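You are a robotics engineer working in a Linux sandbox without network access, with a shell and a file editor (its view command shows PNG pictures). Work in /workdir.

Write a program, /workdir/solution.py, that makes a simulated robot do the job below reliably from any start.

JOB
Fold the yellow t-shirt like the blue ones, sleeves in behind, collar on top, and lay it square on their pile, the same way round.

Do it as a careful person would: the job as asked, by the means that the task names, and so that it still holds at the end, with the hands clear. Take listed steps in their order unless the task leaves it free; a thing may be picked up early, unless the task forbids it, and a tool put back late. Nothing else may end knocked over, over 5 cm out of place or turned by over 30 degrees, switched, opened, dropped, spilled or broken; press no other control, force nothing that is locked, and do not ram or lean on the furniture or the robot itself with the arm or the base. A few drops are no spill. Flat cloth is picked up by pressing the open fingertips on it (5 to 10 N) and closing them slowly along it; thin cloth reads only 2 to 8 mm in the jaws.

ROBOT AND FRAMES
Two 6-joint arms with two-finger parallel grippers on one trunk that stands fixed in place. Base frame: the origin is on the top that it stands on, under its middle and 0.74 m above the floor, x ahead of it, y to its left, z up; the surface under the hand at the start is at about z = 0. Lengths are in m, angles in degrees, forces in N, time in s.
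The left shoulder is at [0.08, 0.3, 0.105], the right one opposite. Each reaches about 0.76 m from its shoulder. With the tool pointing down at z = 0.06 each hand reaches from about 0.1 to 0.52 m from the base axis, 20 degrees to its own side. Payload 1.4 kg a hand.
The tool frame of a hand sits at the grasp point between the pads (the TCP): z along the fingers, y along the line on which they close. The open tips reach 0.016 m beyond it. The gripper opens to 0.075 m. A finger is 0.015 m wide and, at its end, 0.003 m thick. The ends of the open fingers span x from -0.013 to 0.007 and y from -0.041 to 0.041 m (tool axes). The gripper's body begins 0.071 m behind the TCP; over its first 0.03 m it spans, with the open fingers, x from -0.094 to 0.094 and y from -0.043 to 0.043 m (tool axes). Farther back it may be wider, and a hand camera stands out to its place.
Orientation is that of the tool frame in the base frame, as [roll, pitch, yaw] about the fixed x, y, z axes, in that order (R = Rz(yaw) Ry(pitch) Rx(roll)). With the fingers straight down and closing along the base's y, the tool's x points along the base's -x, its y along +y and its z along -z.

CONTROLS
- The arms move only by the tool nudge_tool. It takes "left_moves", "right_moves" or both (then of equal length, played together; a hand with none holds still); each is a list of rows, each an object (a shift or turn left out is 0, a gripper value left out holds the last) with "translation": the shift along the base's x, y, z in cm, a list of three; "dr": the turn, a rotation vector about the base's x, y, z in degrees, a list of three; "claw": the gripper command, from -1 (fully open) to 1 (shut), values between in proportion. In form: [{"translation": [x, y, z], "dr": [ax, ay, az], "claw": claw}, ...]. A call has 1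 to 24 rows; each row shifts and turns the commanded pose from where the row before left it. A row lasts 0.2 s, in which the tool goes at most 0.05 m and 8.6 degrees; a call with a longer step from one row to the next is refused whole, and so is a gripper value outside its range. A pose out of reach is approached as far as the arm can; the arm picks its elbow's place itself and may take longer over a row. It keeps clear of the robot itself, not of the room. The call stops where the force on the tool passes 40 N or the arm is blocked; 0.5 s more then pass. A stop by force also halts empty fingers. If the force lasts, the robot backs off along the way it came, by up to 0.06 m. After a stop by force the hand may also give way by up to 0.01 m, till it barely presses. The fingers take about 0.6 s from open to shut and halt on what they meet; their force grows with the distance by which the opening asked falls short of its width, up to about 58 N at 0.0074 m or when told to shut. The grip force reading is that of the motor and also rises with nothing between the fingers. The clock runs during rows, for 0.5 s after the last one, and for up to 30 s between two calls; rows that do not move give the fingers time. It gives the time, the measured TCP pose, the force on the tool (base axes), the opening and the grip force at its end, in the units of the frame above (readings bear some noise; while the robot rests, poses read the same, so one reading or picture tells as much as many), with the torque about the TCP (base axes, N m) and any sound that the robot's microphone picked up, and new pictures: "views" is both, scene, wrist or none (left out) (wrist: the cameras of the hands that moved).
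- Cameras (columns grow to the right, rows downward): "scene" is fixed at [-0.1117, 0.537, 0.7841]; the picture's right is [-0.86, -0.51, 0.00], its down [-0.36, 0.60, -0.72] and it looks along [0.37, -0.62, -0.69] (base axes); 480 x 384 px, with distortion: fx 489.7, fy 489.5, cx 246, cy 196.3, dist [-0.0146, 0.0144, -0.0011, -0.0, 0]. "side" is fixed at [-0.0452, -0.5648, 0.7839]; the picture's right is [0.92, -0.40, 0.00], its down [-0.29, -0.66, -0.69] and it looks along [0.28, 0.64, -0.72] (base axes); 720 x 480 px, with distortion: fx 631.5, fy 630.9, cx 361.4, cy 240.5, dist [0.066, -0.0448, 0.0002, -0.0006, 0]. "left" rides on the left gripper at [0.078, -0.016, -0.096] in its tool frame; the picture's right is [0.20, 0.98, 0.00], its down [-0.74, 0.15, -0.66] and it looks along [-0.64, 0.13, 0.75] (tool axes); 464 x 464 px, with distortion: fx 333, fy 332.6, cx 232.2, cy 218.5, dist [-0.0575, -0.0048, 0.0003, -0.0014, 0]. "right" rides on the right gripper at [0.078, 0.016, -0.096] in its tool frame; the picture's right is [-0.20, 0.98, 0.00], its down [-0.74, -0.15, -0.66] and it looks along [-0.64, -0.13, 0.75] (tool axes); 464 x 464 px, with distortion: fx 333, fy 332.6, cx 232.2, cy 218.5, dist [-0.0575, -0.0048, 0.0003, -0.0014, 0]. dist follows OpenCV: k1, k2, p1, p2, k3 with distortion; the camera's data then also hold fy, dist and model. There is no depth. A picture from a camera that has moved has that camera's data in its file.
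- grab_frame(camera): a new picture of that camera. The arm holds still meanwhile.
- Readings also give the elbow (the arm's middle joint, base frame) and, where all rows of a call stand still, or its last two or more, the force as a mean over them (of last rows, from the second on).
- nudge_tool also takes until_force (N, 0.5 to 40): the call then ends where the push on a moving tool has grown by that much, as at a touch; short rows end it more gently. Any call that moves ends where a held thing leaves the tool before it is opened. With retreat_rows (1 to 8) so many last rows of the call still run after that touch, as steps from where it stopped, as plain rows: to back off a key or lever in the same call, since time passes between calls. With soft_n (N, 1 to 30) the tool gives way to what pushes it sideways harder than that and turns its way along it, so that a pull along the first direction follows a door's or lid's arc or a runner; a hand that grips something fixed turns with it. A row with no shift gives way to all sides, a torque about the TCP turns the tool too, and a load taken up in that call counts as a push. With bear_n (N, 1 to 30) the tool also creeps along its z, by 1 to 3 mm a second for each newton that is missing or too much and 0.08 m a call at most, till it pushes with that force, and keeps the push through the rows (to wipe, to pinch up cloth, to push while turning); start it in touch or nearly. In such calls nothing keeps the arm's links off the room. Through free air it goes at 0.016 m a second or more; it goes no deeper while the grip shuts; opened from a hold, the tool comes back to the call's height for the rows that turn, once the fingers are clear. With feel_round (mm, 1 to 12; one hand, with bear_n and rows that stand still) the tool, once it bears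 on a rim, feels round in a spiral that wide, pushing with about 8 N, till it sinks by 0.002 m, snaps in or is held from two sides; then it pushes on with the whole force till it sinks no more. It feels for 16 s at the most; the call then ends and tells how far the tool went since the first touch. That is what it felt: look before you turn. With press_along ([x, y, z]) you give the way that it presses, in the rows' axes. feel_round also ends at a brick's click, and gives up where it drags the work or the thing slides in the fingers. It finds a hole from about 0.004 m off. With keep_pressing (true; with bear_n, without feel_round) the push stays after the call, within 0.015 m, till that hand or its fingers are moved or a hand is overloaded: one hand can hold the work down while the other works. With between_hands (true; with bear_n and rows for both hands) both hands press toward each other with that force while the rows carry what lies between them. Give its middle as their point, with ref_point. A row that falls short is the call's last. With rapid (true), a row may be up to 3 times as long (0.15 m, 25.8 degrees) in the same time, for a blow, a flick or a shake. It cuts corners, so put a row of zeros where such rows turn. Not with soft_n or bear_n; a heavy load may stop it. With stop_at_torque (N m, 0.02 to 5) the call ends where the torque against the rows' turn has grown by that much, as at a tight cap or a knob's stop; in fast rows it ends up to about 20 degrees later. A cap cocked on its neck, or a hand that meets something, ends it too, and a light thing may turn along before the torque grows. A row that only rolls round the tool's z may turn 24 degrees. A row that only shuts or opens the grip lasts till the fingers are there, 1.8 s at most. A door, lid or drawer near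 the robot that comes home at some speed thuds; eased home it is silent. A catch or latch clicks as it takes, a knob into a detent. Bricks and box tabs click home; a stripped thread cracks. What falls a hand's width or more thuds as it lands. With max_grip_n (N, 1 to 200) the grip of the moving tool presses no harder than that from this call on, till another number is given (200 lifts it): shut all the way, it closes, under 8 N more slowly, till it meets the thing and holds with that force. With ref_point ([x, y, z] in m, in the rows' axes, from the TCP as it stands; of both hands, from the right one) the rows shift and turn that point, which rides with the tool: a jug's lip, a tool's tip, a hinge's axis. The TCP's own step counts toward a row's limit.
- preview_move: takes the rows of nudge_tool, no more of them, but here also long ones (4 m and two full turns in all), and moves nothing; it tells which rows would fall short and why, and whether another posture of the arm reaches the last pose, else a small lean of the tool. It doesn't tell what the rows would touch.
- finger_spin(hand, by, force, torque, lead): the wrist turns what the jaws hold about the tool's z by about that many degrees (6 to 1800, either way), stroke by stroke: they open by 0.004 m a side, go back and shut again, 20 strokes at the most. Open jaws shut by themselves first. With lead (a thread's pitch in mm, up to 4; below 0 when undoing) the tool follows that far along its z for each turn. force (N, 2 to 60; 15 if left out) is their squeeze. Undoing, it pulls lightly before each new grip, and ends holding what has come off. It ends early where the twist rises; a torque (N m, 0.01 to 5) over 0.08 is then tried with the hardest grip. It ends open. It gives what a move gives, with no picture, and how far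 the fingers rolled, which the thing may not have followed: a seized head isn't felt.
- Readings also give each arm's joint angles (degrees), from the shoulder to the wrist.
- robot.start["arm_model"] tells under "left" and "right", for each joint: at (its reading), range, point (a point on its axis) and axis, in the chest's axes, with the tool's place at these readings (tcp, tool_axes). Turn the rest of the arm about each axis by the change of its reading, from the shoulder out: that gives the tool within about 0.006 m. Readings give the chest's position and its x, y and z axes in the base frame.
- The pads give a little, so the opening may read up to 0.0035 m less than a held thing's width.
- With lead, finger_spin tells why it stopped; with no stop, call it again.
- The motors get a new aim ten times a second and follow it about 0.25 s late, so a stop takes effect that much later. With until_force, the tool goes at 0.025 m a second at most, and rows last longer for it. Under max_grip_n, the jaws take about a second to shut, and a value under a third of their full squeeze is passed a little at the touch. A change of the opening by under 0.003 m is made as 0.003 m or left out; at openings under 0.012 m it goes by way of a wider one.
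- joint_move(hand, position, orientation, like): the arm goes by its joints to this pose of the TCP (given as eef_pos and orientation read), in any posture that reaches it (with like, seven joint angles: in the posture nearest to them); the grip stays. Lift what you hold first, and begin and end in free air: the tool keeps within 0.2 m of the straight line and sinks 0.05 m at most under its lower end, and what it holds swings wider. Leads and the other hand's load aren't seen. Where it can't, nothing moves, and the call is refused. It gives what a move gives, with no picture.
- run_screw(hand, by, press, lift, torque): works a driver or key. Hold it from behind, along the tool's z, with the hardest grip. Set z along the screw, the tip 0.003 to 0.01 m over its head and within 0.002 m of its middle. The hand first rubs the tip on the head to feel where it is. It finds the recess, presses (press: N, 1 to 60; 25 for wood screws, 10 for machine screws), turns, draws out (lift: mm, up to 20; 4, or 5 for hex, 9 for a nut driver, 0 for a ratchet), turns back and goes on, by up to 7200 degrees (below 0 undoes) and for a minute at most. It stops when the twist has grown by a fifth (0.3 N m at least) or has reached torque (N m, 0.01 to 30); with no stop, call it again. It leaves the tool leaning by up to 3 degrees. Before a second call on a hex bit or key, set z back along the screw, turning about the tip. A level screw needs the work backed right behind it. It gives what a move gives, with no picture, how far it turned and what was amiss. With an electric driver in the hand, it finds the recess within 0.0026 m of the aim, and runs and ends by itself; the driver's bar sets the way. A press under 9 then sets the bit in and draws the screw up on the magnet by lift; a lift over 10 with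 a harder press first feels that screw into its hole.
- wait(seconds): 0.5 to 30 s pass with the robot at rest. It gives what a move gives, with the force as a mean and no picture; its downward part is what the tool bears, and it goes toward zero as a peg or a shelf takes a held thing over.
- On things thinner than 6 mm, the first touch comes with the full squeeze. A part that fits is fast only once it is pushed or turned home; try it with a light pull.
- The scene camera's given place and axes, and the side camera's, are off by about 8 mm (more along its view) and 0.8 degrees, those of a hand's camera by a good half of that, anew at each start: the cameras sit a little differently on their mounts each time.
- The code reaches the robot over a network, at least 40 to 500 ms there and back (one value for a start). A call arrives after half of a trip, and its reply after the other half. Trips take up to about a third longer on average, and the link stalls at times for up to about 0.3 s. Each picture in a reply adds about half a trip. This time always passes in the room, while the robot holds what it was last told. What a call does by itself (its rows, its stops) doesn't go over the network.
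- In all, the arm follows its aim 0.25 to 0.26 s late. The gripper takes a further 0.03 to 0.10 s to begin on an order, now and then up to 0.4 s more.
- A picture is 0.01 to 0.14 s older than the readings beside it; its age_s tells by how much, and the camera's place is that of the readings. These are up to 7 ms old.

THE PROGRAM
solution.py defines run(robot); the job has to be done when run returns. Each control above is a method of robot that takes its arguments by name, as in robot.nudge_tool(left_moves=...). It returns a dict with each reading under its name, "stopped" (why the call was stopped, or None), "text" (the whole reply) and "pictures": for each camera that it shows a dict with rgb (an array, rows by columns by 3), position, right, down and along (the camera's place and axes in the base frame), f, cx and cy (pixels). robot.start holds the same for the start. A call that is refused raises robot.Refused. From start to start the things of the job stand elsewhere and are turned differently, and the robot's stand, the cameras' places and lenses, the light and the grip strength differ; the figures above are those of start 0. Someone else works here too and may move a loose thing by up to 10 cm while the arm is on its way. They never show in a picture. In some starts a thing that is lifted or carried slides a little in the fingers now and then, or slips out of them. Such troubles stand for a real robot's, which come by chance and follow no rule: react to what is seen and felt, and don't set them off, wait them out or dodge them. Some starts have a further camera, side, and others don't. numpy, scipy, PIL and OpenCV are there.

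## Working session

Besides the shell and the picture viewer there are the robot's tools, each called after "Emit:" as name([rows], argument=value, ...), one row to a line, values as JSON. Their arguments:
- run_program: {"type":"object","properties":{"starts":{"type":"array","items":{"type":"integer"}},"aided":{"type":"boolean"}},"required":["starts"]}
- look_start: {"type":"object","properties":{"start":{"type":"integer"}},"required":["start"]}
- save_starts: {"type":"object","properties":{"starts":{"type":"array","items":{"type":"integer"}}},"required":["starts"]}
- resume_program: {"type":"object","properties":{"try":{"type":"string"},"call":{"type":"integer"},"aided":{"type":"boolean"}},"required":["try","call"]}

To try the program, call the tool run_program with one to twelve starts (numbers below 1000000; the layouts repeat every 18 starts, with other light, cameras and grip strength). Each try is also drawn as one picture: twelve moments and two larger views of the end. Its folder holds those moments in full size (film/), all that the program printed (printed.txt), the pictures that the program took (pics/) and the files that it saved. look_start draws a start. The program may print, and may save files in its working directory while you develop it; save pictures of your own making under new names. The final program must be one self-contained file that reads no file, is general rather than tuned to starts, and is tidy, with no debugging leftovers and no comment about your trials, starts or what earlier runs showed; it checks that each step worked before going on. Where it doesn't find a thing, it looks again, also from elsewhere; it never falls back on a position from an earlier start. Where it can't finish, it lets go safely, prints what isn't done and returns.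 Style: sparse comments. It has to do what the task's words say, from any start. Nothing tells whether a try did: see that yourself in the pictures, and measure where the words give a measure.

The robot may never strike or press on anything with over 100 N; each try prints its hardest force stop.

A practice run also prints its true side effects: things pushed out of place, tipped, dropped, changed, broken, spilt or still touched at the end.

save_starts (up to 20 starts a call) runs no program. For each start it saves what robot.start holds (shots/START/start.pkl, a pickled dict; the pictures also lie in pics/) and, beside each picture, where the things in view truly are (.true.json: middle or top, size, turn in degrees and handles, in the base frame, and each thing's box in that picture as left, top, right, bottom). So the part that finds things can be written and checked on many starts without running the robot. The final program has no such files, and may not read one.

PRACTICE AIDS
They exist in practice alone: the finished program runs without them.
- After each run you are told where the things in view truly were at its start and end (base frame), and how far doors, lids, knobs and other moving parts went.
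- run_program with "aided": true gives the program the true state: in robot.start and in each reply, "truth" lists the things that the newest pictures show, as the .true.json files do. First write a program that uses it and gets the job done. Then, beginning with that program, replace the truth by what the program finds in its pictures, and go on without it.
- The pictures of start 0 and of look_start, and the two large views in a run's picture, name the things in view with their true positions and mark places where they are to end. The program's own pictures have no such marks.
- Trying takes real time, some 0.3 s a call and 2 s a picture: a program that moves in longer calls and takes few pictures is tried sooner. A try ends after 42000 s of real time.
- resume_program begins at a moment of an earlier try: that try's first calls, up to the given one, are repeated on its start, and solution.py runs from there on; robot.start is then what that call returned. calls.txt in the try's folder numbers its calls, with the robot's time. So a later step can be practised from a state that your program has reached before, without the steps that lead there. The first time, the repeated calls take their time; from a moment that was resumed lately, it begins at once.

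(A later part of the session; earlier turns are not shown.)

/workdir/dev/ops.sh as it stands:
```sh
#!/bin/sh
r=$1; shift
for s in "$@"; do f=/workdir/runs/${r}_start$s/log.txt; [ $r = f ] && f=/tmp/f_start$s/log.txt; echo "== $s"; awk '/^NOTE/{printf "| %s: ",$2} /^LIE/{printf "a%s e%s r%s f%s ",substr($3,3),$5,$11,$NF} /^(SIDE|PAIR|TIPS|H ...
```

```bash
cd /workdir; dev/ops.sh 016 180 199 182 202 185 205 188 208 193 212 196 215; cat dev/sheet.py dev/fake3.py
```

```text
== 180
| 0: a027 e23.0 r7.61 f0 | 1: a043 e15.7 r7.98 f0 TIPS | 2: a045 e15.3 r7.98 f0 TIPS span0.354 | 3: a039 e19.1 r7.42 f0 | 4: a049 e14.0 r6.86 f0 TIPS span0.397 | 5: a059 e9.1 r7.98 f0 PAIR MISSED | 6: a058 e9.3 r7.98 f0 PAIR | 7: a040 e15.8 r6.49 f0 TIPS span0.412 | 8: a068 e6.1 r5.57 f0 SIDE | 9: (plans 2) a100 e11.5 r1.52 f1 SIDE | 10: (plans 2) a094 e9.4 r12.43 f-1 SIDE pv pv pv SIDE pv pv pv SIDE pv SIDE pv | 11: (plans 14) a087 e14.5 r2.97 f-1 PILE MOVED 0.392 0.04  0.368 0.016  0.267 -0.964  0.581 -0.814 | 12: a055 e14.1 r6.12 f0 TIPS span0.425 | 13: a086 e5.6 r4.27 f0 SIDE | 14: (plans 2) a114 e6.8 r0.80 f-1 FOLD pv | 15: (plans 3) FOLD | 16: BOX 0.161 0.371 filled 1.00 jut 0.009 wrinkles 66 HALF | 17: BOX 0.16  0.188 filled 0.98 jut 0.012 wrinkles 98 CARRY LOST | 18: ON PILE  0.077 -0.123 0.148 0.181 turn 156 filled 0.92 jut 0.011 wrinkles 143 rough 1.27 mis 18.13 print 0 CARRY MISSED | 19: ON PILE  0.085 -0.121 0.151 0.176 turn 155 filled 0.95 jut 0.009 wrinkles 134 rough 1.11 mis 18.07 print 0 CARRY MISSED | 20: ON PILE  0.091 -0.123 0.155 0.173 turn 156 filled 0.94 jut 0.007 wrinkles 133 rough 0.98 mis 18.13 print 0 CARRY 
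== 199
| 0: a023 e23.8 r7.88 f0 | 1: a058 e8.0 r7.98 f0 PAIR TIPS span0.409 | 2: a068 e7.0 r5.94 f0 SIDE | 3: (plans 2) a109 e6.4 r1.06 f-1 SIDE SIDE SIDE SIDE SIDE SIDE pv | 4: (plans 13) a091 e9.2 r2.78 f0 SIDE pv | 5: (plans 3) a111 e6.7 r1.19 f-1 FOLD | 6: (plans 2) FOLD MISSED | 7: FOLD MISSED | 8: FOLD | 9: UNTIDY a side does not stay folded | 10: a069 e8.4 r8.16 f0 SIDE SIDE | 11: (plans 4) a090 e13.9 r12.06 f0 SIDE SIDE | 12: (plans 4) a092 e13.6 r12.06 f0 SIDE pv pv pv SIDE pv pv pv SIDE pv pv pv SIDE | 13: (plans 14) a093 e13.7 r12.43 f0 SIDE SIDE pv pv pv SIDE | 14: (plans 8) a092 e12.8 r10.76 f0 SIDE pv pv pv SIDE pv pv pv SIDE pv pv pv SIDE pv | 15: (plans 15) a095 e12.5 r12.24 f0 | 16: a051 e15.1 r8.53 f0 TIPS span0.425 | 17: a069 e6.6 r6.12 f0 SIDE 
== 182
| 0: a029 e22.5 r7.61 f0 | 1: a047 e14.1 r7.98 f0 TIPS span0.418 | 2: a071 e6.8 r9.65 f0 SIDE | 3: (plans 2) a111 e9.5 r1.12 f1 SIDE | 4: (plans 2) a097 e10.9 r1.77 f-1 SIDE pv | 5: (plans 3) a099 e10.3 r2.04 f-1 SIDE | 6: (plans 2) a099 e10.6 r1.59 f-1 SIDE | 7: (plans 2) a104 e7.1 r1.17 f-1 FOLD | 8: (plans 2) FOLD MISSED | 9: FOLD | 10: BOX 0.176 0.353 filled 0.90 jut 0.015 wrinkles 123 HALF | 11: BOX 0.175 0.208 filled 0.92 jut 0.015 wrinkles 98 CARRY | 12: ON PILE -0.014  0.003 0.207 0.204 turn -10 filled 0.92 jut 0.014 wrinkles 42 rough 1.21 mis 1.36 print -0.017  0.08  CARRY pv MISSED | 13: (plans 2) ON PILE -0.     0.021 0.204 0.203 turn -5 filled 0.82 jut 0.011 wrinkles 28 rough 1.64 mis 1.18 print 0 UNTIDY the folded t-shirt is not neat | 14: a041 e20.7 r8.16 f0 | 15: a041 e18.3 r6.86 f1 TIPS | 16: a053 e15.8 r7.05 f0 TIPS span0.401 | 17: a077 e8.2 r8.91 f0 SIDE SIDE | 18: (plans 4) a111 e7.6 r1.11 f-1 SIDE 
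== 202
| 0: a027 e23.7 r7.98 f0 | 1: a050 e13.6 r7.98 f0 TIPS span0.409 pv | 2: (plans 2) a071 e5.6 r9.09 f0 SIDE | 3: (plans 2) a079 e14.9 r3.29 f-1 | 4: a059 e10.8 r6.31 f0 SIDE | 5: (plans 2) a091 e12.7 r3.53 f0 SIDE SIDE SIDE SIDE SIDE SIDE SIDE SIDE PAIR span0.328 | 6: (plans 17) a089 e11.7 r2.42 f-1 SIDE | 7: (plans 2) a109 e6.4 r0.85 f-1 FOLD | 8: (plans 2) FOLD | 9: BOX 0.156 0.37  filled 1.00 jut 0.015 wrinkles 89 HALF | 10: BOX 0.155 0.187 filled 0.99 jut 0.011 wrinkles 37 CARRY | 11: ON PILE  0.    -0.003 0.175 0.192 turn -12 filled 0.96 jut 0.009 wrinkles 28 rough 0.59 mis 1.40 print 0.014 0.05  CARRY MISSED | 12: ON PILE 0.013 0.007 0.175 0.184 turn -24 filled 0.97 jut 0.009 wrinkles 26 rough 0.58 mis 2.73 print 0.014 0.036 CARRY MISSED | 13: ON PILE 0.02  0.006 0.175 0.184 turn -23 filled 0.95 jut 0.009 wrinkles 28 rough 0.59 mis 2.68 print 0.01 0.04 CARRY MISSED | 14: ON PILE 0.011 0.01  0.164 0.188 turn -27 filled 0.97 jut 0.009 wrinkles 29 rough 0.63 mis 3.14 print -0.    0.04 UNTIDY the folded t-shirt is not neat | 15: a033 e21.7 r7.98 f-1 PILE MOVED  0.46  -0.077  0.436 -0.093 -0.139 -0.99  -0.333 -0.943 | 16: a052 e14.9 r6.31 f1 TIPS span0.425 pv | 17: (plans 2) a064 e5.1 r6.86 f0 SIDE 
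== 185
| 0: a024 e24.7 r7.84 f0 | 1: a049 e13.1 r7.98 f0 TIPS span0.409 | 2: a062 e9.3 r6.31 f0 SIDE | 3: (plans 2) a105 e8.0 r1.04 f-1 SIDE SIDE SIDE pv pv pv SIDE pv pv pv SIDE SIDE pv pv pv SIDE SIDE pv pv pv PAIR span0.346 | 4: (plans 25) a070 e10.9 r7.42 f0 SIDE | 5: (plans 2) a104 e12.7 r2.60 f-1 PAIR span0.300 | 6: a092 e9.2 r2.23 f1 SIDE | 7: (plans 2) a088 e12.6 r11.87 f1 SIDE pv SIDE pv pv pv SIDE pv pv pv SIDE pv pv pv SIDE SIDE SIDE SIDE PAIR span0.379 | 8: (plans 24) a065 e7.7 r8.91 f0 SIDE MISSED | 9: (plans 2) a064 e9.6 r8.91 f0 SIDE | 10: (plans 2) a074 e15.9 r3.71 f1 | 11: a042 e18.0 r7.05 f0 TIPS | 12: a043 e17.0 r7.98 f0 TIPS span0.386 | 13: a057 e11.0 r6.68 f0 PAIR span0.393 | 14: a049 e16.3 r7.98 f0 | 15: a056 e13.7 r6.49 f1 TIPS span0.425 | 16: a060 e10.2 r7.61 f0 SIDE 
== 205
| 0: a027 e23.8 r7.61 f0 | 1: a051 e12.7 r7.98 f0 TIPS span0.407 | 2: a071 e7.3 r9.46 f0 SIDE | 3: (plans 2) a110 e7.0 r0.82 f1 SIDE pv pv pv SIDE pv pv pv SIDE PILE MOVED 0.477 0.101 0.485 0.133  0.5   -0.866  0.584 -0.812 | 4: (plans 10) a107 e8.9 r1.05 f-1 FOLD | 5: (plans 2) FOLD | 6: BOX 0.188 0.364 filled 0.96 jut 0.017 wrinkles 74 HALF | 7: BOX 0.201 0.207 filled 0.97 jut 0.009 wrinkles 35 CARRY MISSED | 8: ON PILE 0.2   0.079 0.193 0.202 turn -11 filled 0.96 jut 0.009 wrinkles 53 rough 0.62 mis 9.90 print 0 CARRY MISSED | 9: ON PILE 0.181 0.074 0.188 0.202 turn -17 filled 0.96 jut 0.013 wrinkles 54 rough 0.87 mis 8.84 print 0 CARRY MISSED | 10: ON PILE 0.168 0.078 0.187 0.201 turn -17 filled 0.96 jut 0.011 wrinkles 40 rough 0.71 mis 8.22 print 0 CARRY | 11: ON PILE 0.001 0.02  0.177 0.191 turn 15 filled 0.92 jut 0.015 wrinkles 66 rough 0.97 mis 1.75 print 0 UNTIDY the folded t-shirt is not neat | 12: a036 e19.5 r7.79 f0 | 13: a045 e15.7 r6.31 f0 TIPS | 14: a055 e13.5 r7.05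 f0 TIPS span0.390 | 15: a060 e9.8 r7.98 f0 PAIR | 16: a047 e16.3 r7.79 f0 TIPS span0.417 | 17: a066 e9.2 r4.82 f0 SIDE 
== 188
| 0: a025 e23.9 r7.71 f0 | 1: a041 e15.9 r6.43 f0 TIPS | 2: a045 e14.8 r7.98 f0 TIPS span0.380 pv pv | 3: (plans 3) a063 e10.0 r7.42 f0 SIDE | 4: (plans 2) a095 e13.0 r3.15 f-1 SIDE pv pv | 5: (plans 4) a083 e13.2 r5.57 f0 SIDE SIDE pv pv pv SIDE pv pv pv SIDE pv pv | 6: (plans 14) a107 e13.1 r1.54 f-1 SIDE | 7: (plans 2) a106 e5.5 r1.11 f-1 FOLD pv pv | 8: (plans 4) FOLD | 9: BOX 0.147 0.372 filled 0.98 jut 0.014 wrinkles 109 HALF | 10: BOX 0.145 0.19  filled 0.97 jut 0.012 wrinkles 71 CARRY | 11: ON PILE -0.013  0.002 0.154 0.191 turn 4 filled 0.84 jut 0.012 wrinkles 24 rough 1.43 mis 1.22 print 0 CARRY MISSED | 12: (plans 2) ON PILE -0.016  0.016 0.156 0.199 turn 20 filled 0.80 jut 0.009 wrinkles 21 rough 1.79 mis 2.33 print 0 UNTIDY the folded t-shirt is not neat | 13: a025 e22.9 r7.98 f0 PILE MOVED 0.49  0.028 0.49  0.004 -0.375 -0.927 -0.084 -0.996 | 14: a036 e21.0 r7.05 f0 TIPS | 15: a046 e17.3 r8.35 f0 TIPS span0.425 | 16: a074 e8.6 r8.16 f0 SIDE 
== 208
| 0: a024 e23.2 r7.81 f0 | 1: a045 e15.0 r7.98 f0 TIPS span0.404 pv | 2: (plans 2) a067 e8.5 r8.72 f0 SIDE | 3: (plans 2) a115 e5.1 r0.73 f-1 FOLD pv pv | 4: (plans 4) FOLD | 5: BOX 0.151 0.375 filled 0.99 jut 0.011 wrinkles 83 HALF | 6: BOX 0.156 0.199 filled 0.97 jut 0.009 wrinkles 120 CARRY | 7: ON PILE -0.017 -0.015 0.17  0.201 turn 2 filled 0.96 jut 0.008 wrinkles 47 rough 0.51 mis 1.00 print -0.012  0.033 CARRY PILE MOVED 0.442 0.2   0.53  0.152 -0.415 -0.91   0.072 -0.997 | 8: (plans 2) ON PILE  0.099 -0.052 0.186 0.171 turn -36 filled 0.85 jut 0.012 wrinkles 74 rough 1.33 mis 4.90 print 0 CARRY | 9: ON PILE 0.04  0.016 0.215 0.191 turn -11 filled 0.91 jut 0.014 wrinkles 56 rough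 1.54 mis 2.79 print 0 UNTIDY the folded t-shirt is not neat | 10: a041 e18.8 r6.49 f0 PILE MOVED 0.53  0.152 0.498 0.152  0.072 -0.997 -0.028 -1.    | 11: a034 e20.7 r7.03 f0 TIPS | 12: a052 e15.4 r7.98 f0 TIPS span0.425 PILE MOVED 0.498 0.152 0.506 0.152 -0.028 -1.     0.022 -1.    | 13: a084 e6.5 r10.20 f-1 SIDE | 14: (plans 2) a118 e4.9 r0.57 f1 SIDE | 15: (plans 2) a108 e7.1 r0.93 f-1 FOLD 
== 193
| 0: a028 e22.9 r7.98 f0 | 1: a048 e14.8 r7.05 f0 TIPS span0.392 | 2: a077 e9.1 r3.90 f0 SIDE | 3: (plans 2) a100 e10.3 r1.86 f1 SIDE | 4: (plans 2) a091 e12.2 r2.25 f-1 SIDE pv pv | 5: (plans 4) a101 e11.1 r1.48 f-1 SIDE pv pv pv SIDE pv SIDE SIDE pv pv pv SIDE pv pv pv PAIR span0.253 | 6: (plans 18) a099 e8.5 r1.67 f-1 SIDE pv pv pv SIDE | 7: (plans 6) a110 e7.3 r0.86 f-1 FOLD | 8: (plans 2) FOLD | 9: BOX 0.149 0.374 filled 0.99 jut 0.010 wrinkles 62 HALF | 10: BOX 0.154 0.202 filled 0.99 jut 0.010 wrinkles 82 PILE MOVED 0.315 0.221 0.315 0.229  1.    -0.026 1.    0.024 CARRY | 11: ON PILE -0.003 -0.006 0.165 0.181 turn 9 filled 0.93 jut 0.019 wrinkles 28 rough 1.25 mis 0.99 print -0.011  0.069 CARRY | 12: ON PILE -0.001  0.002 0.166 0.184 turn -5 filled 0.94 jut 0.011 wrinkles 19 rough 0.76 mis 0.58 print -0.015  0.06  
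== 212
| 0: a028 e22.8 r7.47 f0 | 1: a050 e14.3 r6.31 f0 TIPS | 2: a053 e14.8 r6.31 f0 TIPS span0.425 | 3: a080 e6.5 r5.38 f0 SIDE SIDE SIDE SIDE SIDE PAIR span0.263 | 4: (plans 11) a107 e7.2 r0.94 f1 SIDE SIDE SIDE SIDE SIDE SIDE SIDE SIDE PAIR span0.349 pv | 5: (plans 18) a088 e6.9 r10.76 f-1 SIDE SIDE SIDE SIDE SIDE PAIR span0.277 | 6: (plans 11) a112 e7.5 r0.89 f-1 SIDE SIDE SIDE SIDE SIDE SIDE SIDE SIDE PAIR span0.252 | 7: (plans 19) a098 e10.9 r1.71 f1 SIDE SIDE SIDE SIDE SIDE SIDE SIDE SIDE PAIR span0.264 | 8: (plans 17) a113 e7.0 r0.86 f1 SIDE SIDE SIDE SIDE SIDE SIDE SIDE SIDE PAIR span0.335 | 9: (plans 17) a099 e4.7 r2.04 f1 SIDE SIDE SIDE SIDE SIDE SIDE SIDE SIDE PAIR span0.348 | 10: (plans 17) a089 e7.3 r10.76 f-1 SIDE SIDE SIDE SIDE SIDE PAIR span0.275 | 11: (plans 11) a115 e6.7 r0.79 f-1 SIDE SIDE SIDE SIDE SIDE SIDE SIDE SIDE PAIR span0.255 | 12: (plans 19) a102 e8.7 r1.32 f1 SIDE SIDE SIDE SIDE SIDE SIDE SIDE SIDE PAIR span0.411 | 13: (plans 17) a072 e8.6 r8.72 f0 SIDE SIDE SIDE SIDE SIDE PAIR span0.261 | 14: (plans 11) a104 e7.8 r1.15 f1 SIDE SIDE SIDE SIDE SIDE PAIR span0.345 
== 196
| 0: a025 e23.1 r7.77 f0 | 1: a057 e7.7 r7.98 f0 PAIR TIPS | 2: a045 e15.5 r7.42 f0 TIPS span0.400 | 3: a070 e5.3 r6.49 f0 SIDE | 4: (plans 2) a101 e8.7 r1.48 f-1 SIDE | 5: (plans 2) a110 e8.3 r1.06 f1 SIDE | 6: (plans 2) a101 e8.4 r1.43 f-1 SIDE | 7: (plans 2) a091 e12.5 r2.24 f-1 SIDE pv pv pv SIDE | 8: (plans 6) a105 e9.1 r1.21 f-1 FOLD pv | 9: (plans 3) FOLD | 10: BOX 0.157 0.362 filled 0.99 jut 0.009 wrinkles 97 HALF MISSED | 11: BOX 0.158 0.356 filled 0.99 jut 0.008 wrinkles 107 HALF MISSED | 12: BOX 0.157 0.352 filled 0.99 jut 0.007 wrinkles 103 HALF MISSED | 13: BOX 0.157 0.348 filled 0.99 jut 0.008 wrinkles 106 HALF MISSED | 14: UNTIDY the sides are not folded straight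 | 15: a057 e10.7 r6.12 f0 PAIR | 16: a053 e12.1 r7.79 f0 TIPS | 17: a046 e14.7 r7.98 f0 TIPS span0.389 | 18: a059 e11.3 r8.16 f0 SIDE | 19: (plans 2) a105 e12.7 r1.86 f-1 SIDE 
== 215
| 0: a024 e24.2 r7.79 f0 | 1: a056 e9.2 r7.98 f0 TIPS | 2: a038 e17.2 r7.98 f0 TIPS span0.374 | 3: a063 e3.1 r7.05 f0 PAIR span0.264 | 4: a091 e12.7 r3.90 f1 PAIR span0.241 | 5: a105 e6.7 r1.43 f-1 SIDE pv pv | 6: (plans 4) a112 e6.8 r0.93 f-1 FOLD | 7: (plans 2) FOLD | 8: BOX 0.156 0.368 filled 1.00 jut 0.010 wrinkles 81 HALF MISSED | 9: BOX 0.155 0.362 filled 1.00 jut 0.010 wrinkles 72 HALF LOST | 10: BOX 0.153 0.23  filled 0.99 jut 0.009 wrinkles 75 CARRY MISSED | 11: ON PILE 0.096 0.247 0.153 0.224 turn 11 filled 1.00 jut 0.009 wrinkles 79 rough 1.15 mis 12.43 print 0 CARRY | 12: ON PILE -0.014 -0.055 0.138 0.261 turn 16 filled 0.88 jut 0.028 wrinkles 54 rough 2.71 mis 4.16 print 0 UNTIDY the folded t-shirt is not neat | 13: a042 e16.7 r6.49 f0 | 14: a050 e14.2 r7.79 f0 TIPS span0.406 | 15: a065 e9.0 r8.91 f0 SIDE | 16: (plans 2) a090 e12.0 r12.06 f0 SIDE | 17: (plans 2) a088 e13.1 r4.27 f0 SIDE 
exec(open('/workdir/dev/use.py').read())
run=sys.argv[1]; H=int(sys.argv[2]); cols=int(os.environ.get('C',0)); rows=[]; R=float(os.environ.get('R',.27))
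for a in sys.argv[3:]:
    s,_,pick=a.partition(':')
    fs=sorted(glob.glob(f'/workdir/runs/{run}_start{s}/step*.pkl'),key=lambda f:int(f.split('step')[-1][:-4])); rows.append([])
    if pick: fs=eval('fs[%s]'%pick.replace('_',':')) if '_' in pick else [fs[int(i)] for i in pick.split(',')]
    for f in fs:
        rig,V,d=undump(f); t=d['truth']; im=show(fused(V,rig.ground(GRID)+.008)); mark(im,t)
        c=t['centre'] if t else d.get('centre',(.3,0))
        im=crop(im,c[:2],R); im=cv2.resize(im,(H,H),interpolation=cv2.INTER_AREA if H<len(im) else cv2.INTER_CUBIC)
        cv2.putText(im,'%s.%s %s'%(s,f.split('step')[-1][:-4],d.get('what','')),(3,12),0,.42,(255,255,255),1); rows[-1].append(im)
if cols: mont([x for r in rows for x in r+[0*r[0]]*(-len(r)%cols*('P' in os.environ))],'/workdir/v/a.png',cols,H)
else: n=max(map(len,rows)); mont([x for r in rows for x in r+[0*r[0]]*(n-len(r))],'/workdir/v/a.png',n,H)
"""Stand-in with an origami cloth, to catch crashes and bad plans before a slow try."""
import sys,os,pickle,json,time,glob,numpy as np
st=int(sys.argv[1]); os.makedirs(f'/tmp/f_start{st}',exist_ok=True); os.chdir(f'/tmp/f_start{st}')
for f in glob.glob('*'): os.remove(f)
exec(compile(open('/workdir/solution.py').read(),'/workdir/solution.py','exec'))
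L=st%18; FAULT=float(sys.argv[2]) if len(sys.argv)>2 else 0
def truth(s):
    T={}
    for c in ('side','scene'):
        for t in json.load(open(f'/workdir/shots/{s}/pics/000_{c}.true.json'))['things']: T[(t['name'],tuple(t['centre']))]=t
    return list(T.values())
class Fake:
    class Refused(Exception): pass
    def __init__(s):
        s.start=pickle.load(open(f'/workdir/shots/{L}/start.pkl','rb')); s.st=dict(s.start); s.T=truth(L)
        s.rng=rng=np.random.default_rng(st); n=blur(rng.normal(size=GRID.shape[:2]),2.5)*.8
        table=(GRID[...,0]<.64)&(abs(GRID[...,1])<.42)
        for f in glob.glob('/workdir/runs/01[23]*/step0.pkl'):
            if int(f.split('start')[1].split('/')[0].split('_')[0])%18==L: table=depth_in(np.unpackbits(pickle.load(open(f,'rb'))['table'])[:table.size].reshape(table.shape)>0)>-.01
        s.tex=np.clip(np.array([200,150,95.])*np.exp(n)[...,None],0,255).astype(np.uint8); s.tex[~table]=(120,115,110)
        p=max([t for t in s.T if 'blue' in t['name']],key=lambda t:t['centre'][2]); s.w=w=heading(np.radians(p['yaw']+90)); s.pc=np.array(p['centre'][:2]); d=GRID-s.pc
        s.top=0*s.tex; s.top[(abs(d@w)<.092)&(abs(d@across(w))<.082)]=(90,115,160); s.top[(abs(dist(d,w*.09)-.05)<.004)&(d@w<.092)]=(50,65,100)
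        s.y=dict(next(t for t in s.T if 'yellow' in t['name']))
        s.M=GRID[fill(OUTLINE-CENTRE+SHEET)]-SHEET+CENTRE; s.X=np.array(s.y['centre'][:2])+rotated((s.M-CENTRE)*.5,rng.uniform(0,7)); s.up=0*s.M[:,0]-1; s.z=0*s.up; s.onpile=False
        s.pose={h:forward(h,np.delete(s.start[h+'_joint angles'],2))[:2] for h in HANDS}; s.p0=dict(s.pose); s.claw={h:-1 for h in HANDS}; s.trail=[]; s.held={}
        s.start=s.reply(list(s.start['pictures']))
    def reply(s,cams):
        r=dict(s.st,stopped=None,text='',pictures={},truth=[s.y])
        for h in HANDS:
            p,R=s.pose[h]; r[h+'_joint angles']=np.insert(inverse(h,p,R),2,0).tolist(); r[h+'_eef_pos']=p.tolist(); r[h+'_opening']=max(.003*(h in s.held),(1-s.claw[h])*.0375)
        if not cams: return r
        tex=s.tex.copy(); top=s.top.copy(); o=np.argsort(s.z,kind='stable'); col=np.where(((abs(s.M-PRINT)<(.033,.01)).all(1)&(s.up>0))[:,None],(200,60,45),(190,145,42))[o]
        for a,b in product((0,1),(0,1)):
            i=np.floor(cells(s.X[o])).astype(int)+(a,b); i=i.clip(0,(429,619)); tex[i[:,0],i[:,1]]=col; k=s.top[i[:,0],i[:,1]].any(-1)|s.onpile; top[i[k,0],i[k,1]]=col[k]
        for c in cams:
            pic=dict(s.st['pictures'][c],dist=np.zeros(5))
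            if c in HANDS:
                (p,R),(p0,R0)=s.pose[c],s.p0[c]; pic['position']=p+R@R0.T@(np.array(pic['position'])-p0)
                for k in ('right','down','along'): pic[k]=R@R0.T@pic[k]
            v,u=np.indices(pic['rgb'].shape[:2]); d=np.stack([(u-pic['cx'])/pic['f'],(v-pic['cy'])/pic['fy'],0*u+1],-1)@np.array([pic[k] for k in('right','down','along')])
            im=[]
            for t,z in ((tex,0.002),(top,.04)):
                P=cells(pic['position']-d*(pic['position'][2]-z)/np.minimum(d[...,2:],-.01)).astype(np.float32); im.append(cv2.remap(t,P[...,1],P[...,0],int(z<.01)))
            pic['rgb']=np.where(im[1].any(-1,keepdims=True),im[1],im[0]); r['pictures'][c]=pic
        return r
    def tip(s,h): return s.pose[h][0]+s.pose[h][1]@TIP
    def preview_move(s,**kw): return dict(text='every row is in reach')
    def joint_move(s,**kw): return s.reply([])
    def wait(s,**kw): return s.reply([])
    def nudge_tool(s,views='none',**kw):
        n=len(kw.get('left_moves') or kw['right_moves']); assert n<=24; worst=1; wq=0
        for i in range(n):
            for h in HANDS:
                if h+'_moves' not in kw: continue
                r=kw[h+'_moves'][i]; d=np.array(r['translation'])/100; w=np.array(r['dr']); assert dist(d,0)<=.05 and dist(w,0)<=8.6
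                p,R=s.pose[h]; s.pose[h]=p+d,Rot.from_rotvec(w,degrees=True).as_matrix()@R
                if r['claw']>.97>=s.claw[h]:
                    e=dist(s.X,s.tip(h)[:2])
                    if e.min()<.015 and s.rng.random()>FAULT:
                        k=np.nonzero(e<e.min()+.003)[0]; s.held[h]=k[s.z[k].argmax()],s.tip(h)[:2],s.pose[h][1][:2,1]
                s.claw[h]=r['claw']
            q=np.concatenate([inverse(h,*s.pose[h]) for h in HANDS]); c=clearance(q); wq=(i,n,q.round().astype(int),list(s.held)) if c<worst else wq; worst=min(worst,c)
            if s.held:
                s.trail.append(np.mean([s.tip(h) for h in s.held],0))
                if all(s.claw[h]<=.9 for h in s.held): s.dropped(np.array(s.trail)); s.trail=[]; s.held={}
        if worst<.003: print('FAKE tight',round(s.st['clock']),worst.round(3),*wq)
        s.st['clock']+=.2*n+.9
        return s.reply(HANDS if views!='none' else [])
    def dropped(s,T):
        hs=list(s.held); K=[s.held[h][0] for h in hs]; P=np.array([s.tip(h)[:2] for h in hs]); P0=np.array([s.held[h][1] for h in hs])
        if dist(P,P0).max()<.02 and T[:,2].max()<.08: return
        V=unit(T[np.nonzero(T[:,2]>T[-1,2]+.06)[0][-1] if T[:,2].max()>T[-1,2]+.06 else 0,:2]-P.mean(0))
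        if len(hs)==2 and dist(*P)<.16 and .215<T[:,2].max()<.31:
            l0,l1=unit(P0[1]-P0[0]),unit(P[1]-P[0]); c0=np.sign(across(l0)@(s.X.mean(0)-P0.mean(0))); c1=np.sign(across(l1)@V); d=s.X-P0.mean(0)
            s.X=P.mean(0)+np.outer(d@l0,l1)+np.outer(d@across(l0)*c0+.002,across(l1)*c1); s.onpile=dist(P.mean(0),s.pc)<.14
            if c0!=c1: s.up*=-1; s.z*=-1
        elif T[:,2].max()<.21:
            if len(hs)==2:
                m=(P+P0)/2; n=across(unit(m[1]-m[0])) if dist(*m)>.2 else unit((P0-P).sum(0)); n=n*np.sign(n@(P0-P).sum(0))
            else: n=unit(P0[0]-P[0])
            e=(s.X-(P+P0).mean(0)/2)@n; k=e>0; s.X=s.X-2*np.outer(e*k,n); s.up[k]*=-1; s.z[k]=2*s.z.max()+1-s.z[k]
        elif len(hs)==1:
            d=s.M-s.M[K[0]]; a=wrap(angle(d)-angle(CENTRE-s.M[K[0]])); r=dist(d,0); b=np.arcsin(np.sin(a*7))*.13
            s.X=P[0]+np.outer(r*np.cos(b),V)+np.outer(r*np.sin(b),across(V)); s.up=0*r-1; s.z=0*r; s.onpile=False
        else:
            A,B=s.M[K]; l=unit(B-A); U=unit(P[1]-P[0]); W=across(U)*np.sign(across(U)@V); d=s.M-(A+B)/2; b=d@across(l)
            s.X=P.mean(0)+np.outer(d@l,U)+np.outer(abs(b),W); s.up=np.sign(b)*np.sign(across(U)@V); s.z=np.sign(b)*s.rng.choice((1,-1))+1.; s.onpile=False
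            if abs(dist(A,B)-dist(*P))>.03: print('FAKE span',dist(A,B).round(3),dist(*P).round(3))
    def grab_frame(s,camera): return s.reply([camera])
t=time.time(); f=Fake(); run(f); d=f.X-f.pc; k=dist(f.M,(0,.35)).argmin()
print('START',st,'clock %.0f cpu %.0f'%(f.st['clock'],time.time()-t),'u',np.percentile(d@across(f.w),(0,100)).round(3),'v',np.percentile(d@f.w,(0,100)).round(3),'collar',(d[k]@np.array([across(f.w),f.w]).T).round(3),'up',f.up[k],'top',f.z[k]==f.z.max())
```

```bash
cd /workdir; cat dev/cl.py dev/s5.py; cat dev/c45.py
```

```text
import os
os.environ.setdefault('OMP_NUM_THREADS','1'); os.environ.setdefault('OPENBLAS_NUM_THREADS','1')
import numpy as np, cv2, scipy.sparse as sp, pickle, sys, time
from scipy.spatial import Delaunay, cKDTree
HALF=np.array([(.143,0),(.143,.215),(.185,.205),(.228,.285),(.125,.348),(.048,.383),(0,.372)])
OUT=np.vstack([HALF,HALF[-2::-1]*(-1,1)])
def mesh(h):
    B=np.vstack([np.linspace(a,b,max(1,round(np.linalg.norm(b-a)/h)),endpoint=False) for a,b in zip(OUT,np.roll(OUT,-1,0))])
    poly=(OUT*1000).astype(np.float32); sd=lambda P:np.array([cv2.pointPolygonTest(poly,(1000*x,1000*y),True) for x,y in P])/1000
    G=np.array([((i+.5*(j%2))*h,j*h*.866) for i in range(-30,31) for j in range(60)]); G=G[sd(G)>.55*h]
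    P=np.vstack([B,G])
    for it in range(6):
        T=Delaunay(P).simplices; T=T[sd(P[T].mean(1))>.08*h]
        A=sp.coo_matrix((np.ones(3*len(T)),(T.ravel(),np.roll(T,1,1).ravel())),(len(P),)*2); A=((A+A.T)>0)*1.
        if it<5: P[len(B):]=((A@P)/np.array(A.sum(1)))[len(B):]
    return P,T
class Cloth:
    def __init__(s,h=.013,c=.017,mu=.6,mus=.4,thick=.009,selfc=True,dt=.001,air=4.):
        s.P,s.T=mesh(h); s.n=n=len(s.P); s.dt,s.mu,s.mus,s.thick,s.selfc,s.air=dt,mu,mus,thick,selfc,air
        ed={}
        for t in s.T:
            for k in range(3): ed.setdefault(tuple(sorted((t[k],t[(k+1)%3]))),[]).append(t[(k+2)%3])
        cols=[]
        for e in ed:
            for used,l in cols:
                if e[0] not in used and e[1] not in used: break
            else: used,l=set(),[]; cols.append((used,l))
            used|=set(e); l.append(e)
        s.cols=[(np.array(l)[:,0].copy(),np.array(l)[:,1].copy(),np.linalg.norm(s.P[np.array(l)[:,0]]-s.P[np.array(l)[:,1]],axis=1)) for _,l in cols]
        s.sweep=s.cols+s.cols[-2::-1]
        cr=lambda a,b:abs(a[0]*b[1]-a[1]*b[0]); cot=lambda a,b:a@b/cr(a,b); R,C,V=[],[],[]; m=0
        for (a,b),o in ed.items():
            if len(o)<2: continue
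            x0,x1,x2,x3=s.P[[a,b,*o]]; e0,e1,e2,e3,e4=x1-x0,x2-x0,x3-x0,x2-x1,x3-x1
            c1,c2,c3,c4=cot(e0,e1),cot(e0,e2),cot(-e0,e3),cot(-e0,e4); ar=(cr(e0,e1)+cr(e0,e2))/2
            K=np.array([c3+c4,c1+c2,-c1-c3,-c2-c4])*np.sqrt(1/ar); R+=[m]*4; C+=[a,b,*o]; V+=list(K); m+=1
        K=sp.csr_matrix((V,(R,C)),(m,n)); s.Q=(K.T@K*(9.81*c**3/(.866*h*h))).tocsr()
        s.ground=lambda X:0.; s.flat()
    def flat(s):
        s.X=np.c_[s.P,np.zeros(s.n)]; s.V=0*s.X; s.pins=[]; return s
    def near(s,own): return int(np.linalg.norm(s.P-own,axis=1).argmin())
    def pinch(s,p,r=.009):
        """all layers near a place"""
        i=np.nonzero(np.linalg.norm(s.X[:,:2]-p[:2],axis=1)<r)[0]
        if not len(i): i=np.array([np.linalg.norm(s.X[:,:2]-p[:2],axis=1).argmin()])
        s.pins.append((i,s.X[i]-np.r_[p[:2],s.X[i,2].mean()])); return np.r_[p[:2],s.X[i,2].mean()]
    def hold(s,own):
        i=np.array([s.near(own)]); s.pins.append((i,np.zeros((1,3)))); return s.X[i[0]].copy()
    def step(s,goal,k):
        X0=s.X; dt=s.dt
        s.V*=1-s.air*dt; s.V-=dt*(s.Q@(X0+.002*s.V)); s.V[:,2]-=9.81*dt; X=X0+dt*s.V
        for (i,o),g in zip(s.pins,goal): X[i]=g+o
        for a,b,l in s.sweep:
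            xa,xb=X.take(a,0),X.take(b,0); d=xa-xb; d*=(.5-.5*l/np.sqrt(np.einsum('ij,ij->i',d,d)+1e-12))[:,None]; X[a]=xa-d; X[b]=xb+d
        if s.selfc:
            if k%10==0:
                pr=cKDTree(X).query_pairs(s.thick+.003,output_type='ndarray'); pr=pr[np.linalg.norm(s.P[pr[:,0]]-s.P[pr[:,1]],axis=1)>.018]; s.pa,s.pb=pr[:,0].copy(),pr[:,1].copy()
            d=X.take(s.pa,0)-X.take(s.pb,0); L=np.sqrt(np.einsum('ij,ij->i',d,d)+1e-12); m=L<s.thick
            if m.any():
                a,b,d,L=s.pa[m],s.pb[m],d[m],L[m]; pen=np.minimum(s.thick-L,.0005); nn=d/L[:,None]
                u=d-(X0.take(a,0)-X0.take(b,0)); u-=nn*np.einsum('ij,ij->i',u,nn)[:,None]
                f=.25*(nn*pen[:,None]-u*np.minimum(1,s.mus*pen/np.sqrt(np.einsum('ij,ij->i',u,u)+1e-18))[:,None])
                for j in range(3): X[:,j]+=np.bincount(a,f[:,j],s.n)-np.bincount(b,f[:,j],s.n)
        pen=s.ground(X)-X[:,2]; i=np.nonzero(pen>0)[0]
        if len(i):
            pen=np.minimum(pen[i],.0003); u=(X-X0)[i,:2]; X[i,2]+=pen
            X[i,:2]-=u*np.minimum(1,s.mu*pen/np.sqrt((u*u).sum(1)+1e-18))[:,None]
        for (i,o),g in zip(s.pins,goal): X[i]=g+o
        s.V=(X-X0)/dt; s.X=X
    def go(s,path,speed=.25):
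        path=np.array(path,float).reshape(len(path),-1,3)
        for a,b in zip(path,path[1:]):
            n=max(10,int(np.linalg.norm(b-a,axis=-1).max()/speed/s.dt))
            for k in range(n): s.step(a+(b-a)*(k+1)/n,k)
        s.last=path[-1]
    def rest(s,t):
        for k in range(int(t/s.dt)): s.step(getattr(s,'last',[]),k)
    def release(s,t=.5): s.pins=[]; s.rest(t)
    def mask(s,R=500):
        m=np.zeros((600,600),np.uint8); U=((s.X[:,:2]-s.X[:,:2].mean(0))*R+300)*16
        for t in s.T: cv2.fillConvexPoly(m,U[t].astype(np.int32),1,shift=4)
        return m
    def area(s): return s.mask().sum()/500**2
    def draw(s,H=260,R=.27,text='',view=None,centre=None,box=None):
        X=s.X if view is None else s.X@np.array(view).T; c=X[:,:2].mean(0) if centre is None else centre; S=2*H
        im=np.full((S,S,3),(70,95,130),np.uint8); pix=lambda p:((((p-c)*(1,-1))/R+1)*H*16).astype(np.int32)
        if box is not None: cv2.fillConvexPoly(im,pix(np.array(box)),(160,110,70),shift=4)
        U=pix(X[:,:2]); N=np.cross(X[s.T[:,1]]-X[s.T[:,0]],X[s.T[:,2]]-X[s.T[:,0]]); N/=np.linalg.norm(N,axis=1)[:,None]+1e-12; own=s.P[s.T].mean(1)
        for i in np.argsort(X[s.T,2].mean(1)):
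            sh=.45+.55*abs(N[i]@(.45,.4,.8)); col=np.array((60,200,235) if N[i,2]>0 else (90,225,190))
            if np.hypot(own[i,0],own[i,1]-.385)<.05: col=col*(.5,.55,1)
            cv2.fillConvexPoly(im,U[s.T[i]],(col*sh).tolist(),shift=4)
        im=cv2.resize(im,(H,H),interpolation=cv2.INTER_AREA); cv2.putText(im,text,(3,12),0,.42,(255,255,255),1); return im
def sheet(ims,cols,f='/workdir/v/a.png'):
    ims=list(ims)+[0*ims[0]]*(-len(ims)%cols); cv2.imwrite(f,np.vstack([np.hstack(ims[i:i+cols]) for i in range(0,len(ims),cols)]))
def rot(p,a): c,s=np.cos(a),np.sin(a); return np.stack([c*p[...,0]-s*p[...,1],s*p[...,0]+c*p[...,1]],-1)
def lay(c,A,B,face=1,slack=0.,drag=.05,seed=0,length=None,low=.035,shots=None,crumple=True):
    """hang from own points A,B; lay by moving towards -y; cloth trails to +y"""
    rng=np.random.default_rng(seed); c.flat(); A,B=c.P[c.near(A)],c.P[c.near(B)]; span=np.linalg.norm(A-B)
    Y=rot(c.P-(A+B)/2,-np.arctan2(*(B-A)[::-1])); sg=np.sign(Y[:,1].mean()); L=length or abs(Y[:,1]).max(); top=L+.03
    z=sum(rng.normal()*.008*np.sin(Y@rng.normal(0,18,2)+rng.uniform(0,6)) for _ in range(4))
    c.X=np.c_[Y[:,0]*face,L+drag+z+.1*hinge(-Y[:,1]*sg)*rng.choice([-3,3]),top-Y[:,1]*sg]
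    a,b=c.hold(A),c.hold(B); P=lambda y,z,w=span-slack:[(-w/2*face,y,z),(w/2*face,y,z)]
    c.go([(a,b),P(L+drag,top,span*(.7 if crumple else 1)),P(L+drag,top)]); c.rest(.6)
    if shots is not None: shots.append(c.draw(view=[(1,0,0),(0,0,1),(0,-1,0)],text='hang'))
    c.go([P(L+drag,top),P(.045,low),P(0,.01)]); c.release(.4)
def hinge(x): return np.maximum(x,0)
def unit(v): v=np.array(v,float); return v/np.linalg.norm(v)
def mirror(p,on,n): return p-2*((p-on)@n)*n
def fold(c,P,on,n,height,arc=.9,stretch=0.,rng=None,err=0.,over=0.):
    P=np.array([c.pinch(np.array(p)) for p in P]); path=[P]; e=rng.normal(0,err,P[:,:2].shape) if err else 0
    for t in np.linspace(0,1,7)[1:]:
        d=(P[:,:2]-on)@n; q=P[:,:2]-t*(2*d+over)[:,None]*n+e*t
        if len(P)>1: u=unit(q[0]-q[1]); q=q+stretch/2*np.array([u,-u])*(t<1)
        path.append(np.c_[q,height+arc*d*np.sin(np.pi*t)])
    c.go(path,.15); c.release(.3)
def strip(c,F=(.09,.095),rng=None,err=0.,stretch=0.):
    c.flat(); c.X[:,0]*=-1
    for s,h in ((1,.012),(-1,.02)):
        fold(c,[(s*.125,.018),(s*.204,.278)],np.array([s*F[0],0]),unit((s*.365,F[0]-F[1])),h,rng=rng,err=err,stretch=stretch)
def pile(c,middle):
    c.ground=lambda X:.04*np.clip((.004-np.maximum(abs(X[:,0]-middle[0])-.09,abs(X[:,1]-middle[1])-.1))/.004,0,1)
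    return np.array(middle)+np.array([(-1,-1),(1,-1),(1,1),(-1,1)])*(.09,.1)
def extent(c,middle): return 'x%d %d y%d %d'%(*(1000*(np.r_[c.X[:,0].min(),c.X[:,0].max()]-middle[0])),*(1000*(np.r_[c.X[:,1].min(),c.X[:,1].max()]-middle[1])))
from cl import *
from multiprocessing import Pool
def job(a):
    cc,mu,seed=a; rng=np.random.default_rng(seed); c=Cloth(c=cc,mu=mu,mus=.4,thick=.006,h=.01); kw=dict(H=200,R=.17)
    strip(c,F=(.085,.094),rng=rng,err=.004,stretch=.01); ims=[c.draw(text='c%g mu%g'%(cc,mu),H=200,R=.21)]; X0=c.X.copy(); w=.066
    two=lambda y,z,w=w+.003:[(w,y,z),(-w,y,z)]
    def arc(y0,y1,hh): return [two(y0+(y1-y0)*t,.025+hh*np.sin(np.pi*t)) for t in np.linspace(0,1,9)[1:]]
    for name,y0,y1,hh in (('hem',.022,.335,.12),('col',.348,.02,.13),('col',.348,.02,.07),('col',.348,.02,.17)):
        c.ground=lambda X:0.; c.X=X0.copy(); c.V*=0; P=[c.pinch(np.array((s*w,y0))) for s in (1,-1)]
        c.go([P]+arc(y0,y1,hh),.15); c.release(.3)
        if name=='col': c.X[:,:2]*=-1
        ims.append(c.draw(text='%s %g L%d w%d'%(name,hh,1000*np.ptp(c.X[:,1]),1000*np.ptp(c.X[:,0])),**kw))
        e=np.percentile(c.X[:,1],1); L=c.X[:,1].max()-e; P=[c.pinch(np.array((s*w,e+.018))) for s in (1,-1)]; hang=L-.02; m=(0,.7); high=.04+hang+.035; sg=1 if name=='hem' else -1; end=.7+sg*(L/2-.02)
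        c.go([P]+[two(e+.02+.8*hang*t**1.3,.02+(high-.02)*t) for t in (.25,.5,.75,1)]+[two(end-sg*(hang+.04),high)],.15); box=pile(c,m)
        c.go([two(end-sg*(hang+.04),high),two(end-sg*.05,.085),two(end,.065)],.15); c.release(); ims.append(c.draw(text=extent(c,m),box=box,centre=m,**kw))
    return ims
if __name__=='__main__':
    sheet(sum(Pool(2).map(job,[(cc,mu,int(cc*1000+mu*10)) for cc in (.008,.011,.014) for mu in (.6,1.)]),[]),9)
exec(open('/workdir/dev/c33.py').read().split("def fakebox")[0])
TP,TR=np.load('/tmp/pair_.14_30_20.npy'),np.load('/tmp/pair_.14_44_35.npy')
def soft(T):
    return np.array([ndimage.gaussian_filter(np.where(t>50,30,t),.7) for t in np.pad(T,((0,0),(2,2),(2,2)),constant_values=99)])
TP,TR=soft(TP),soft(TR)
def pc(T,p,v):
    a=np.round(np.degrees(angle(v))/15).astype(int)%12
    return ndimage.map_coordinates(T,[a,(p[:,0]-.06)/.02,(p[:,1]+.44)/.02],order=1,mode='nearest')
x,y,a=(g.ravel() for g in np.meshgrid(np.arange(.14,.56,.01),np.arange(-.36,.37,.01),np.radians(np.arange(0,360,15))))
F=upright(np.c_[x,y]-.19*heading(a),heading(a)); ims=[]
for L in range(18):
    job=Job.__new__(Job); rig=job.rig=rig_of(L); P=rig.pile; P.size=np.array([.18,.199])
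    parts={}
    def edgecost(p,top=True,w=.06):
        o=P.outside(p); return np.clip((w-o)/.001,0,40).clip(0,np.where(top,8+hinge(o+.035)/.001,99))
    def turn(hands,v):
        pl=[F((s*.07,v)) for s in(1,-1)]
        ends=[upright(P.middle,P.way)((-s*.07,-.085)) for s in(1,-1)]
        t=swing(*((a-b)*SIDE[hands[0]] for a,b in(pl,ends)))
        return .3*(crossing_cost(*(pl[hands.index(h)] for h in HANDS))+crossing_cost(*(ends[hands.index(h)] for h in HANDS)))+t**2+(hinge(abs(t)-2.4)/.13)**2
    opts=[]
    for d in (0,.05,.1,.15,.2):
        c=pc(TP,F((0,.012)),F.v)+pc(TR,F((0,.34-d)),F.v)+pc(TP,F((0,.19-d)),F.v)+pc(TR,F((0,-hinge(d-.08))),F.v)+20*d
        c=c+sum(edgecost(F((s*.07,v)),False,.045) for s in(1,-1) for v in(0,.18-d,.35-d))+np.minimum(*(turn(h,.19-d) for h in choices(2)))+3*job.floor(upright(F((0,.18-d)),F.v),lattice(.2,0,.2))
        opts.append(c)
    parts['pair']=np.min(opts,0); D=np.argmin(opts,0)
    if 'ALT' in os.environ:
        opts=[]
        for d in (0,.05,.1,.15,.2):
            c=pc(TP,F((0,.355)),F.v)+pc(TR,F((0,.03+d)),F.v)+pc(TP,F((0,.18+d)),F.v)+pc(TR,F((0,.37+hinge(d-.08))),F.v)+20*d
            c=c+sum(edgecost(F((s*.07,v)),False,.045) for s in(1,-1) for v in(.37,.19+d,.02+d))+np.minimum(*(turn(h,.18+d) for h in choices(2)))+3*job.floor(upright(F((0,d)),F.v),lattice(.2,0,.2))
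            opts.append(c)
        D=np.where(np.min(opts,0)<parts['pair'],-1-np.argmin(opts,0),D); parts['pair']=np.minimum(parts['pair'],np.min(opts,0))
    parts['floor']=2*job.floor(F,lattice(.2,-.03,.4))+job.floor(F,[p*(s,1) for s in (1,-1) for p in (*HALF[:5],np.array([.143,.1]),np.array([.17,.28]))])
    parts['side']=parts['pile']=0
    for s in (1,-1):
        ends=[POINTS[n,s][0]-(s*.012,0) for n in('hem','cuff')]
        parts['side']=parts['side']+easiest(([F(p) for p in ends],[F.u]*2),([F(mirrored(p,*side_fold(s))) for p in ends],[F.u]*2))
        parts['pile']=parts['pile']+sum(edgecost(F(p)) for p in ends)
    c=sum(parts.values()); im=np.full((*GRID.shape[:2],3),40,np.uint8); im[rig.table]=(70,95,130); im[TO_STAND<0]=0; im[rig.clutter]=(0,120,0); im[P.outside(GRID)<0]=(160,110,70); im=show(im[...,::-1])
    cv2.arrowedLine(im,tuple(px(P.middle).tolist()),tuple(px(P.middle+.08*P.way).tolist()),(255,255,255),3)
    for k,col in enumerate([(0,220,255),(255,255,255)]):
        i=c.argmin(); cv2.polylines(im,[px(np.array([F[i](p) for p in OUTLINE]))],True,col,3-2*k)
        print(L if k==0 else ' ','(%.2f %.2f %4.0f) %3.0f'%(x[i],y[i],np.degrees(a[i]),c[i]),'d%d'%D[i],' '.join('%s%.0f'%(n[:2],p[i]) for n,p in parts.items()),end='\n' if k else ' | ')
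        c[dist(F.origin,F.origin[i])+.2*dist(F.v,F.v[i])<.2]=999
    im=im[20:400,60:560].copy(); cv2.putText(im,str(L),(5,40),0,1.4,(255,255,255),2); ims.append(cv2.resize(im,(325,247),interpolation=cv2.INTER_AREA))
cv2.imwrite('v/a.png',np.vstack([np.hstack(ims[i:i+6]) for i in(0,6,12)]))
```

```bash
cd /workdir; R=.24 python3 dev/sheet.py 016 300 180:14,15,16,17,18 182:7,8,10,11,12 202:7,8,9,10,11 205:4,5,6,7,11 188:7,8,9,10,11 208:3,4,5,6,7 193:7,8,9,10,11,12
```

```text
(no output)
```

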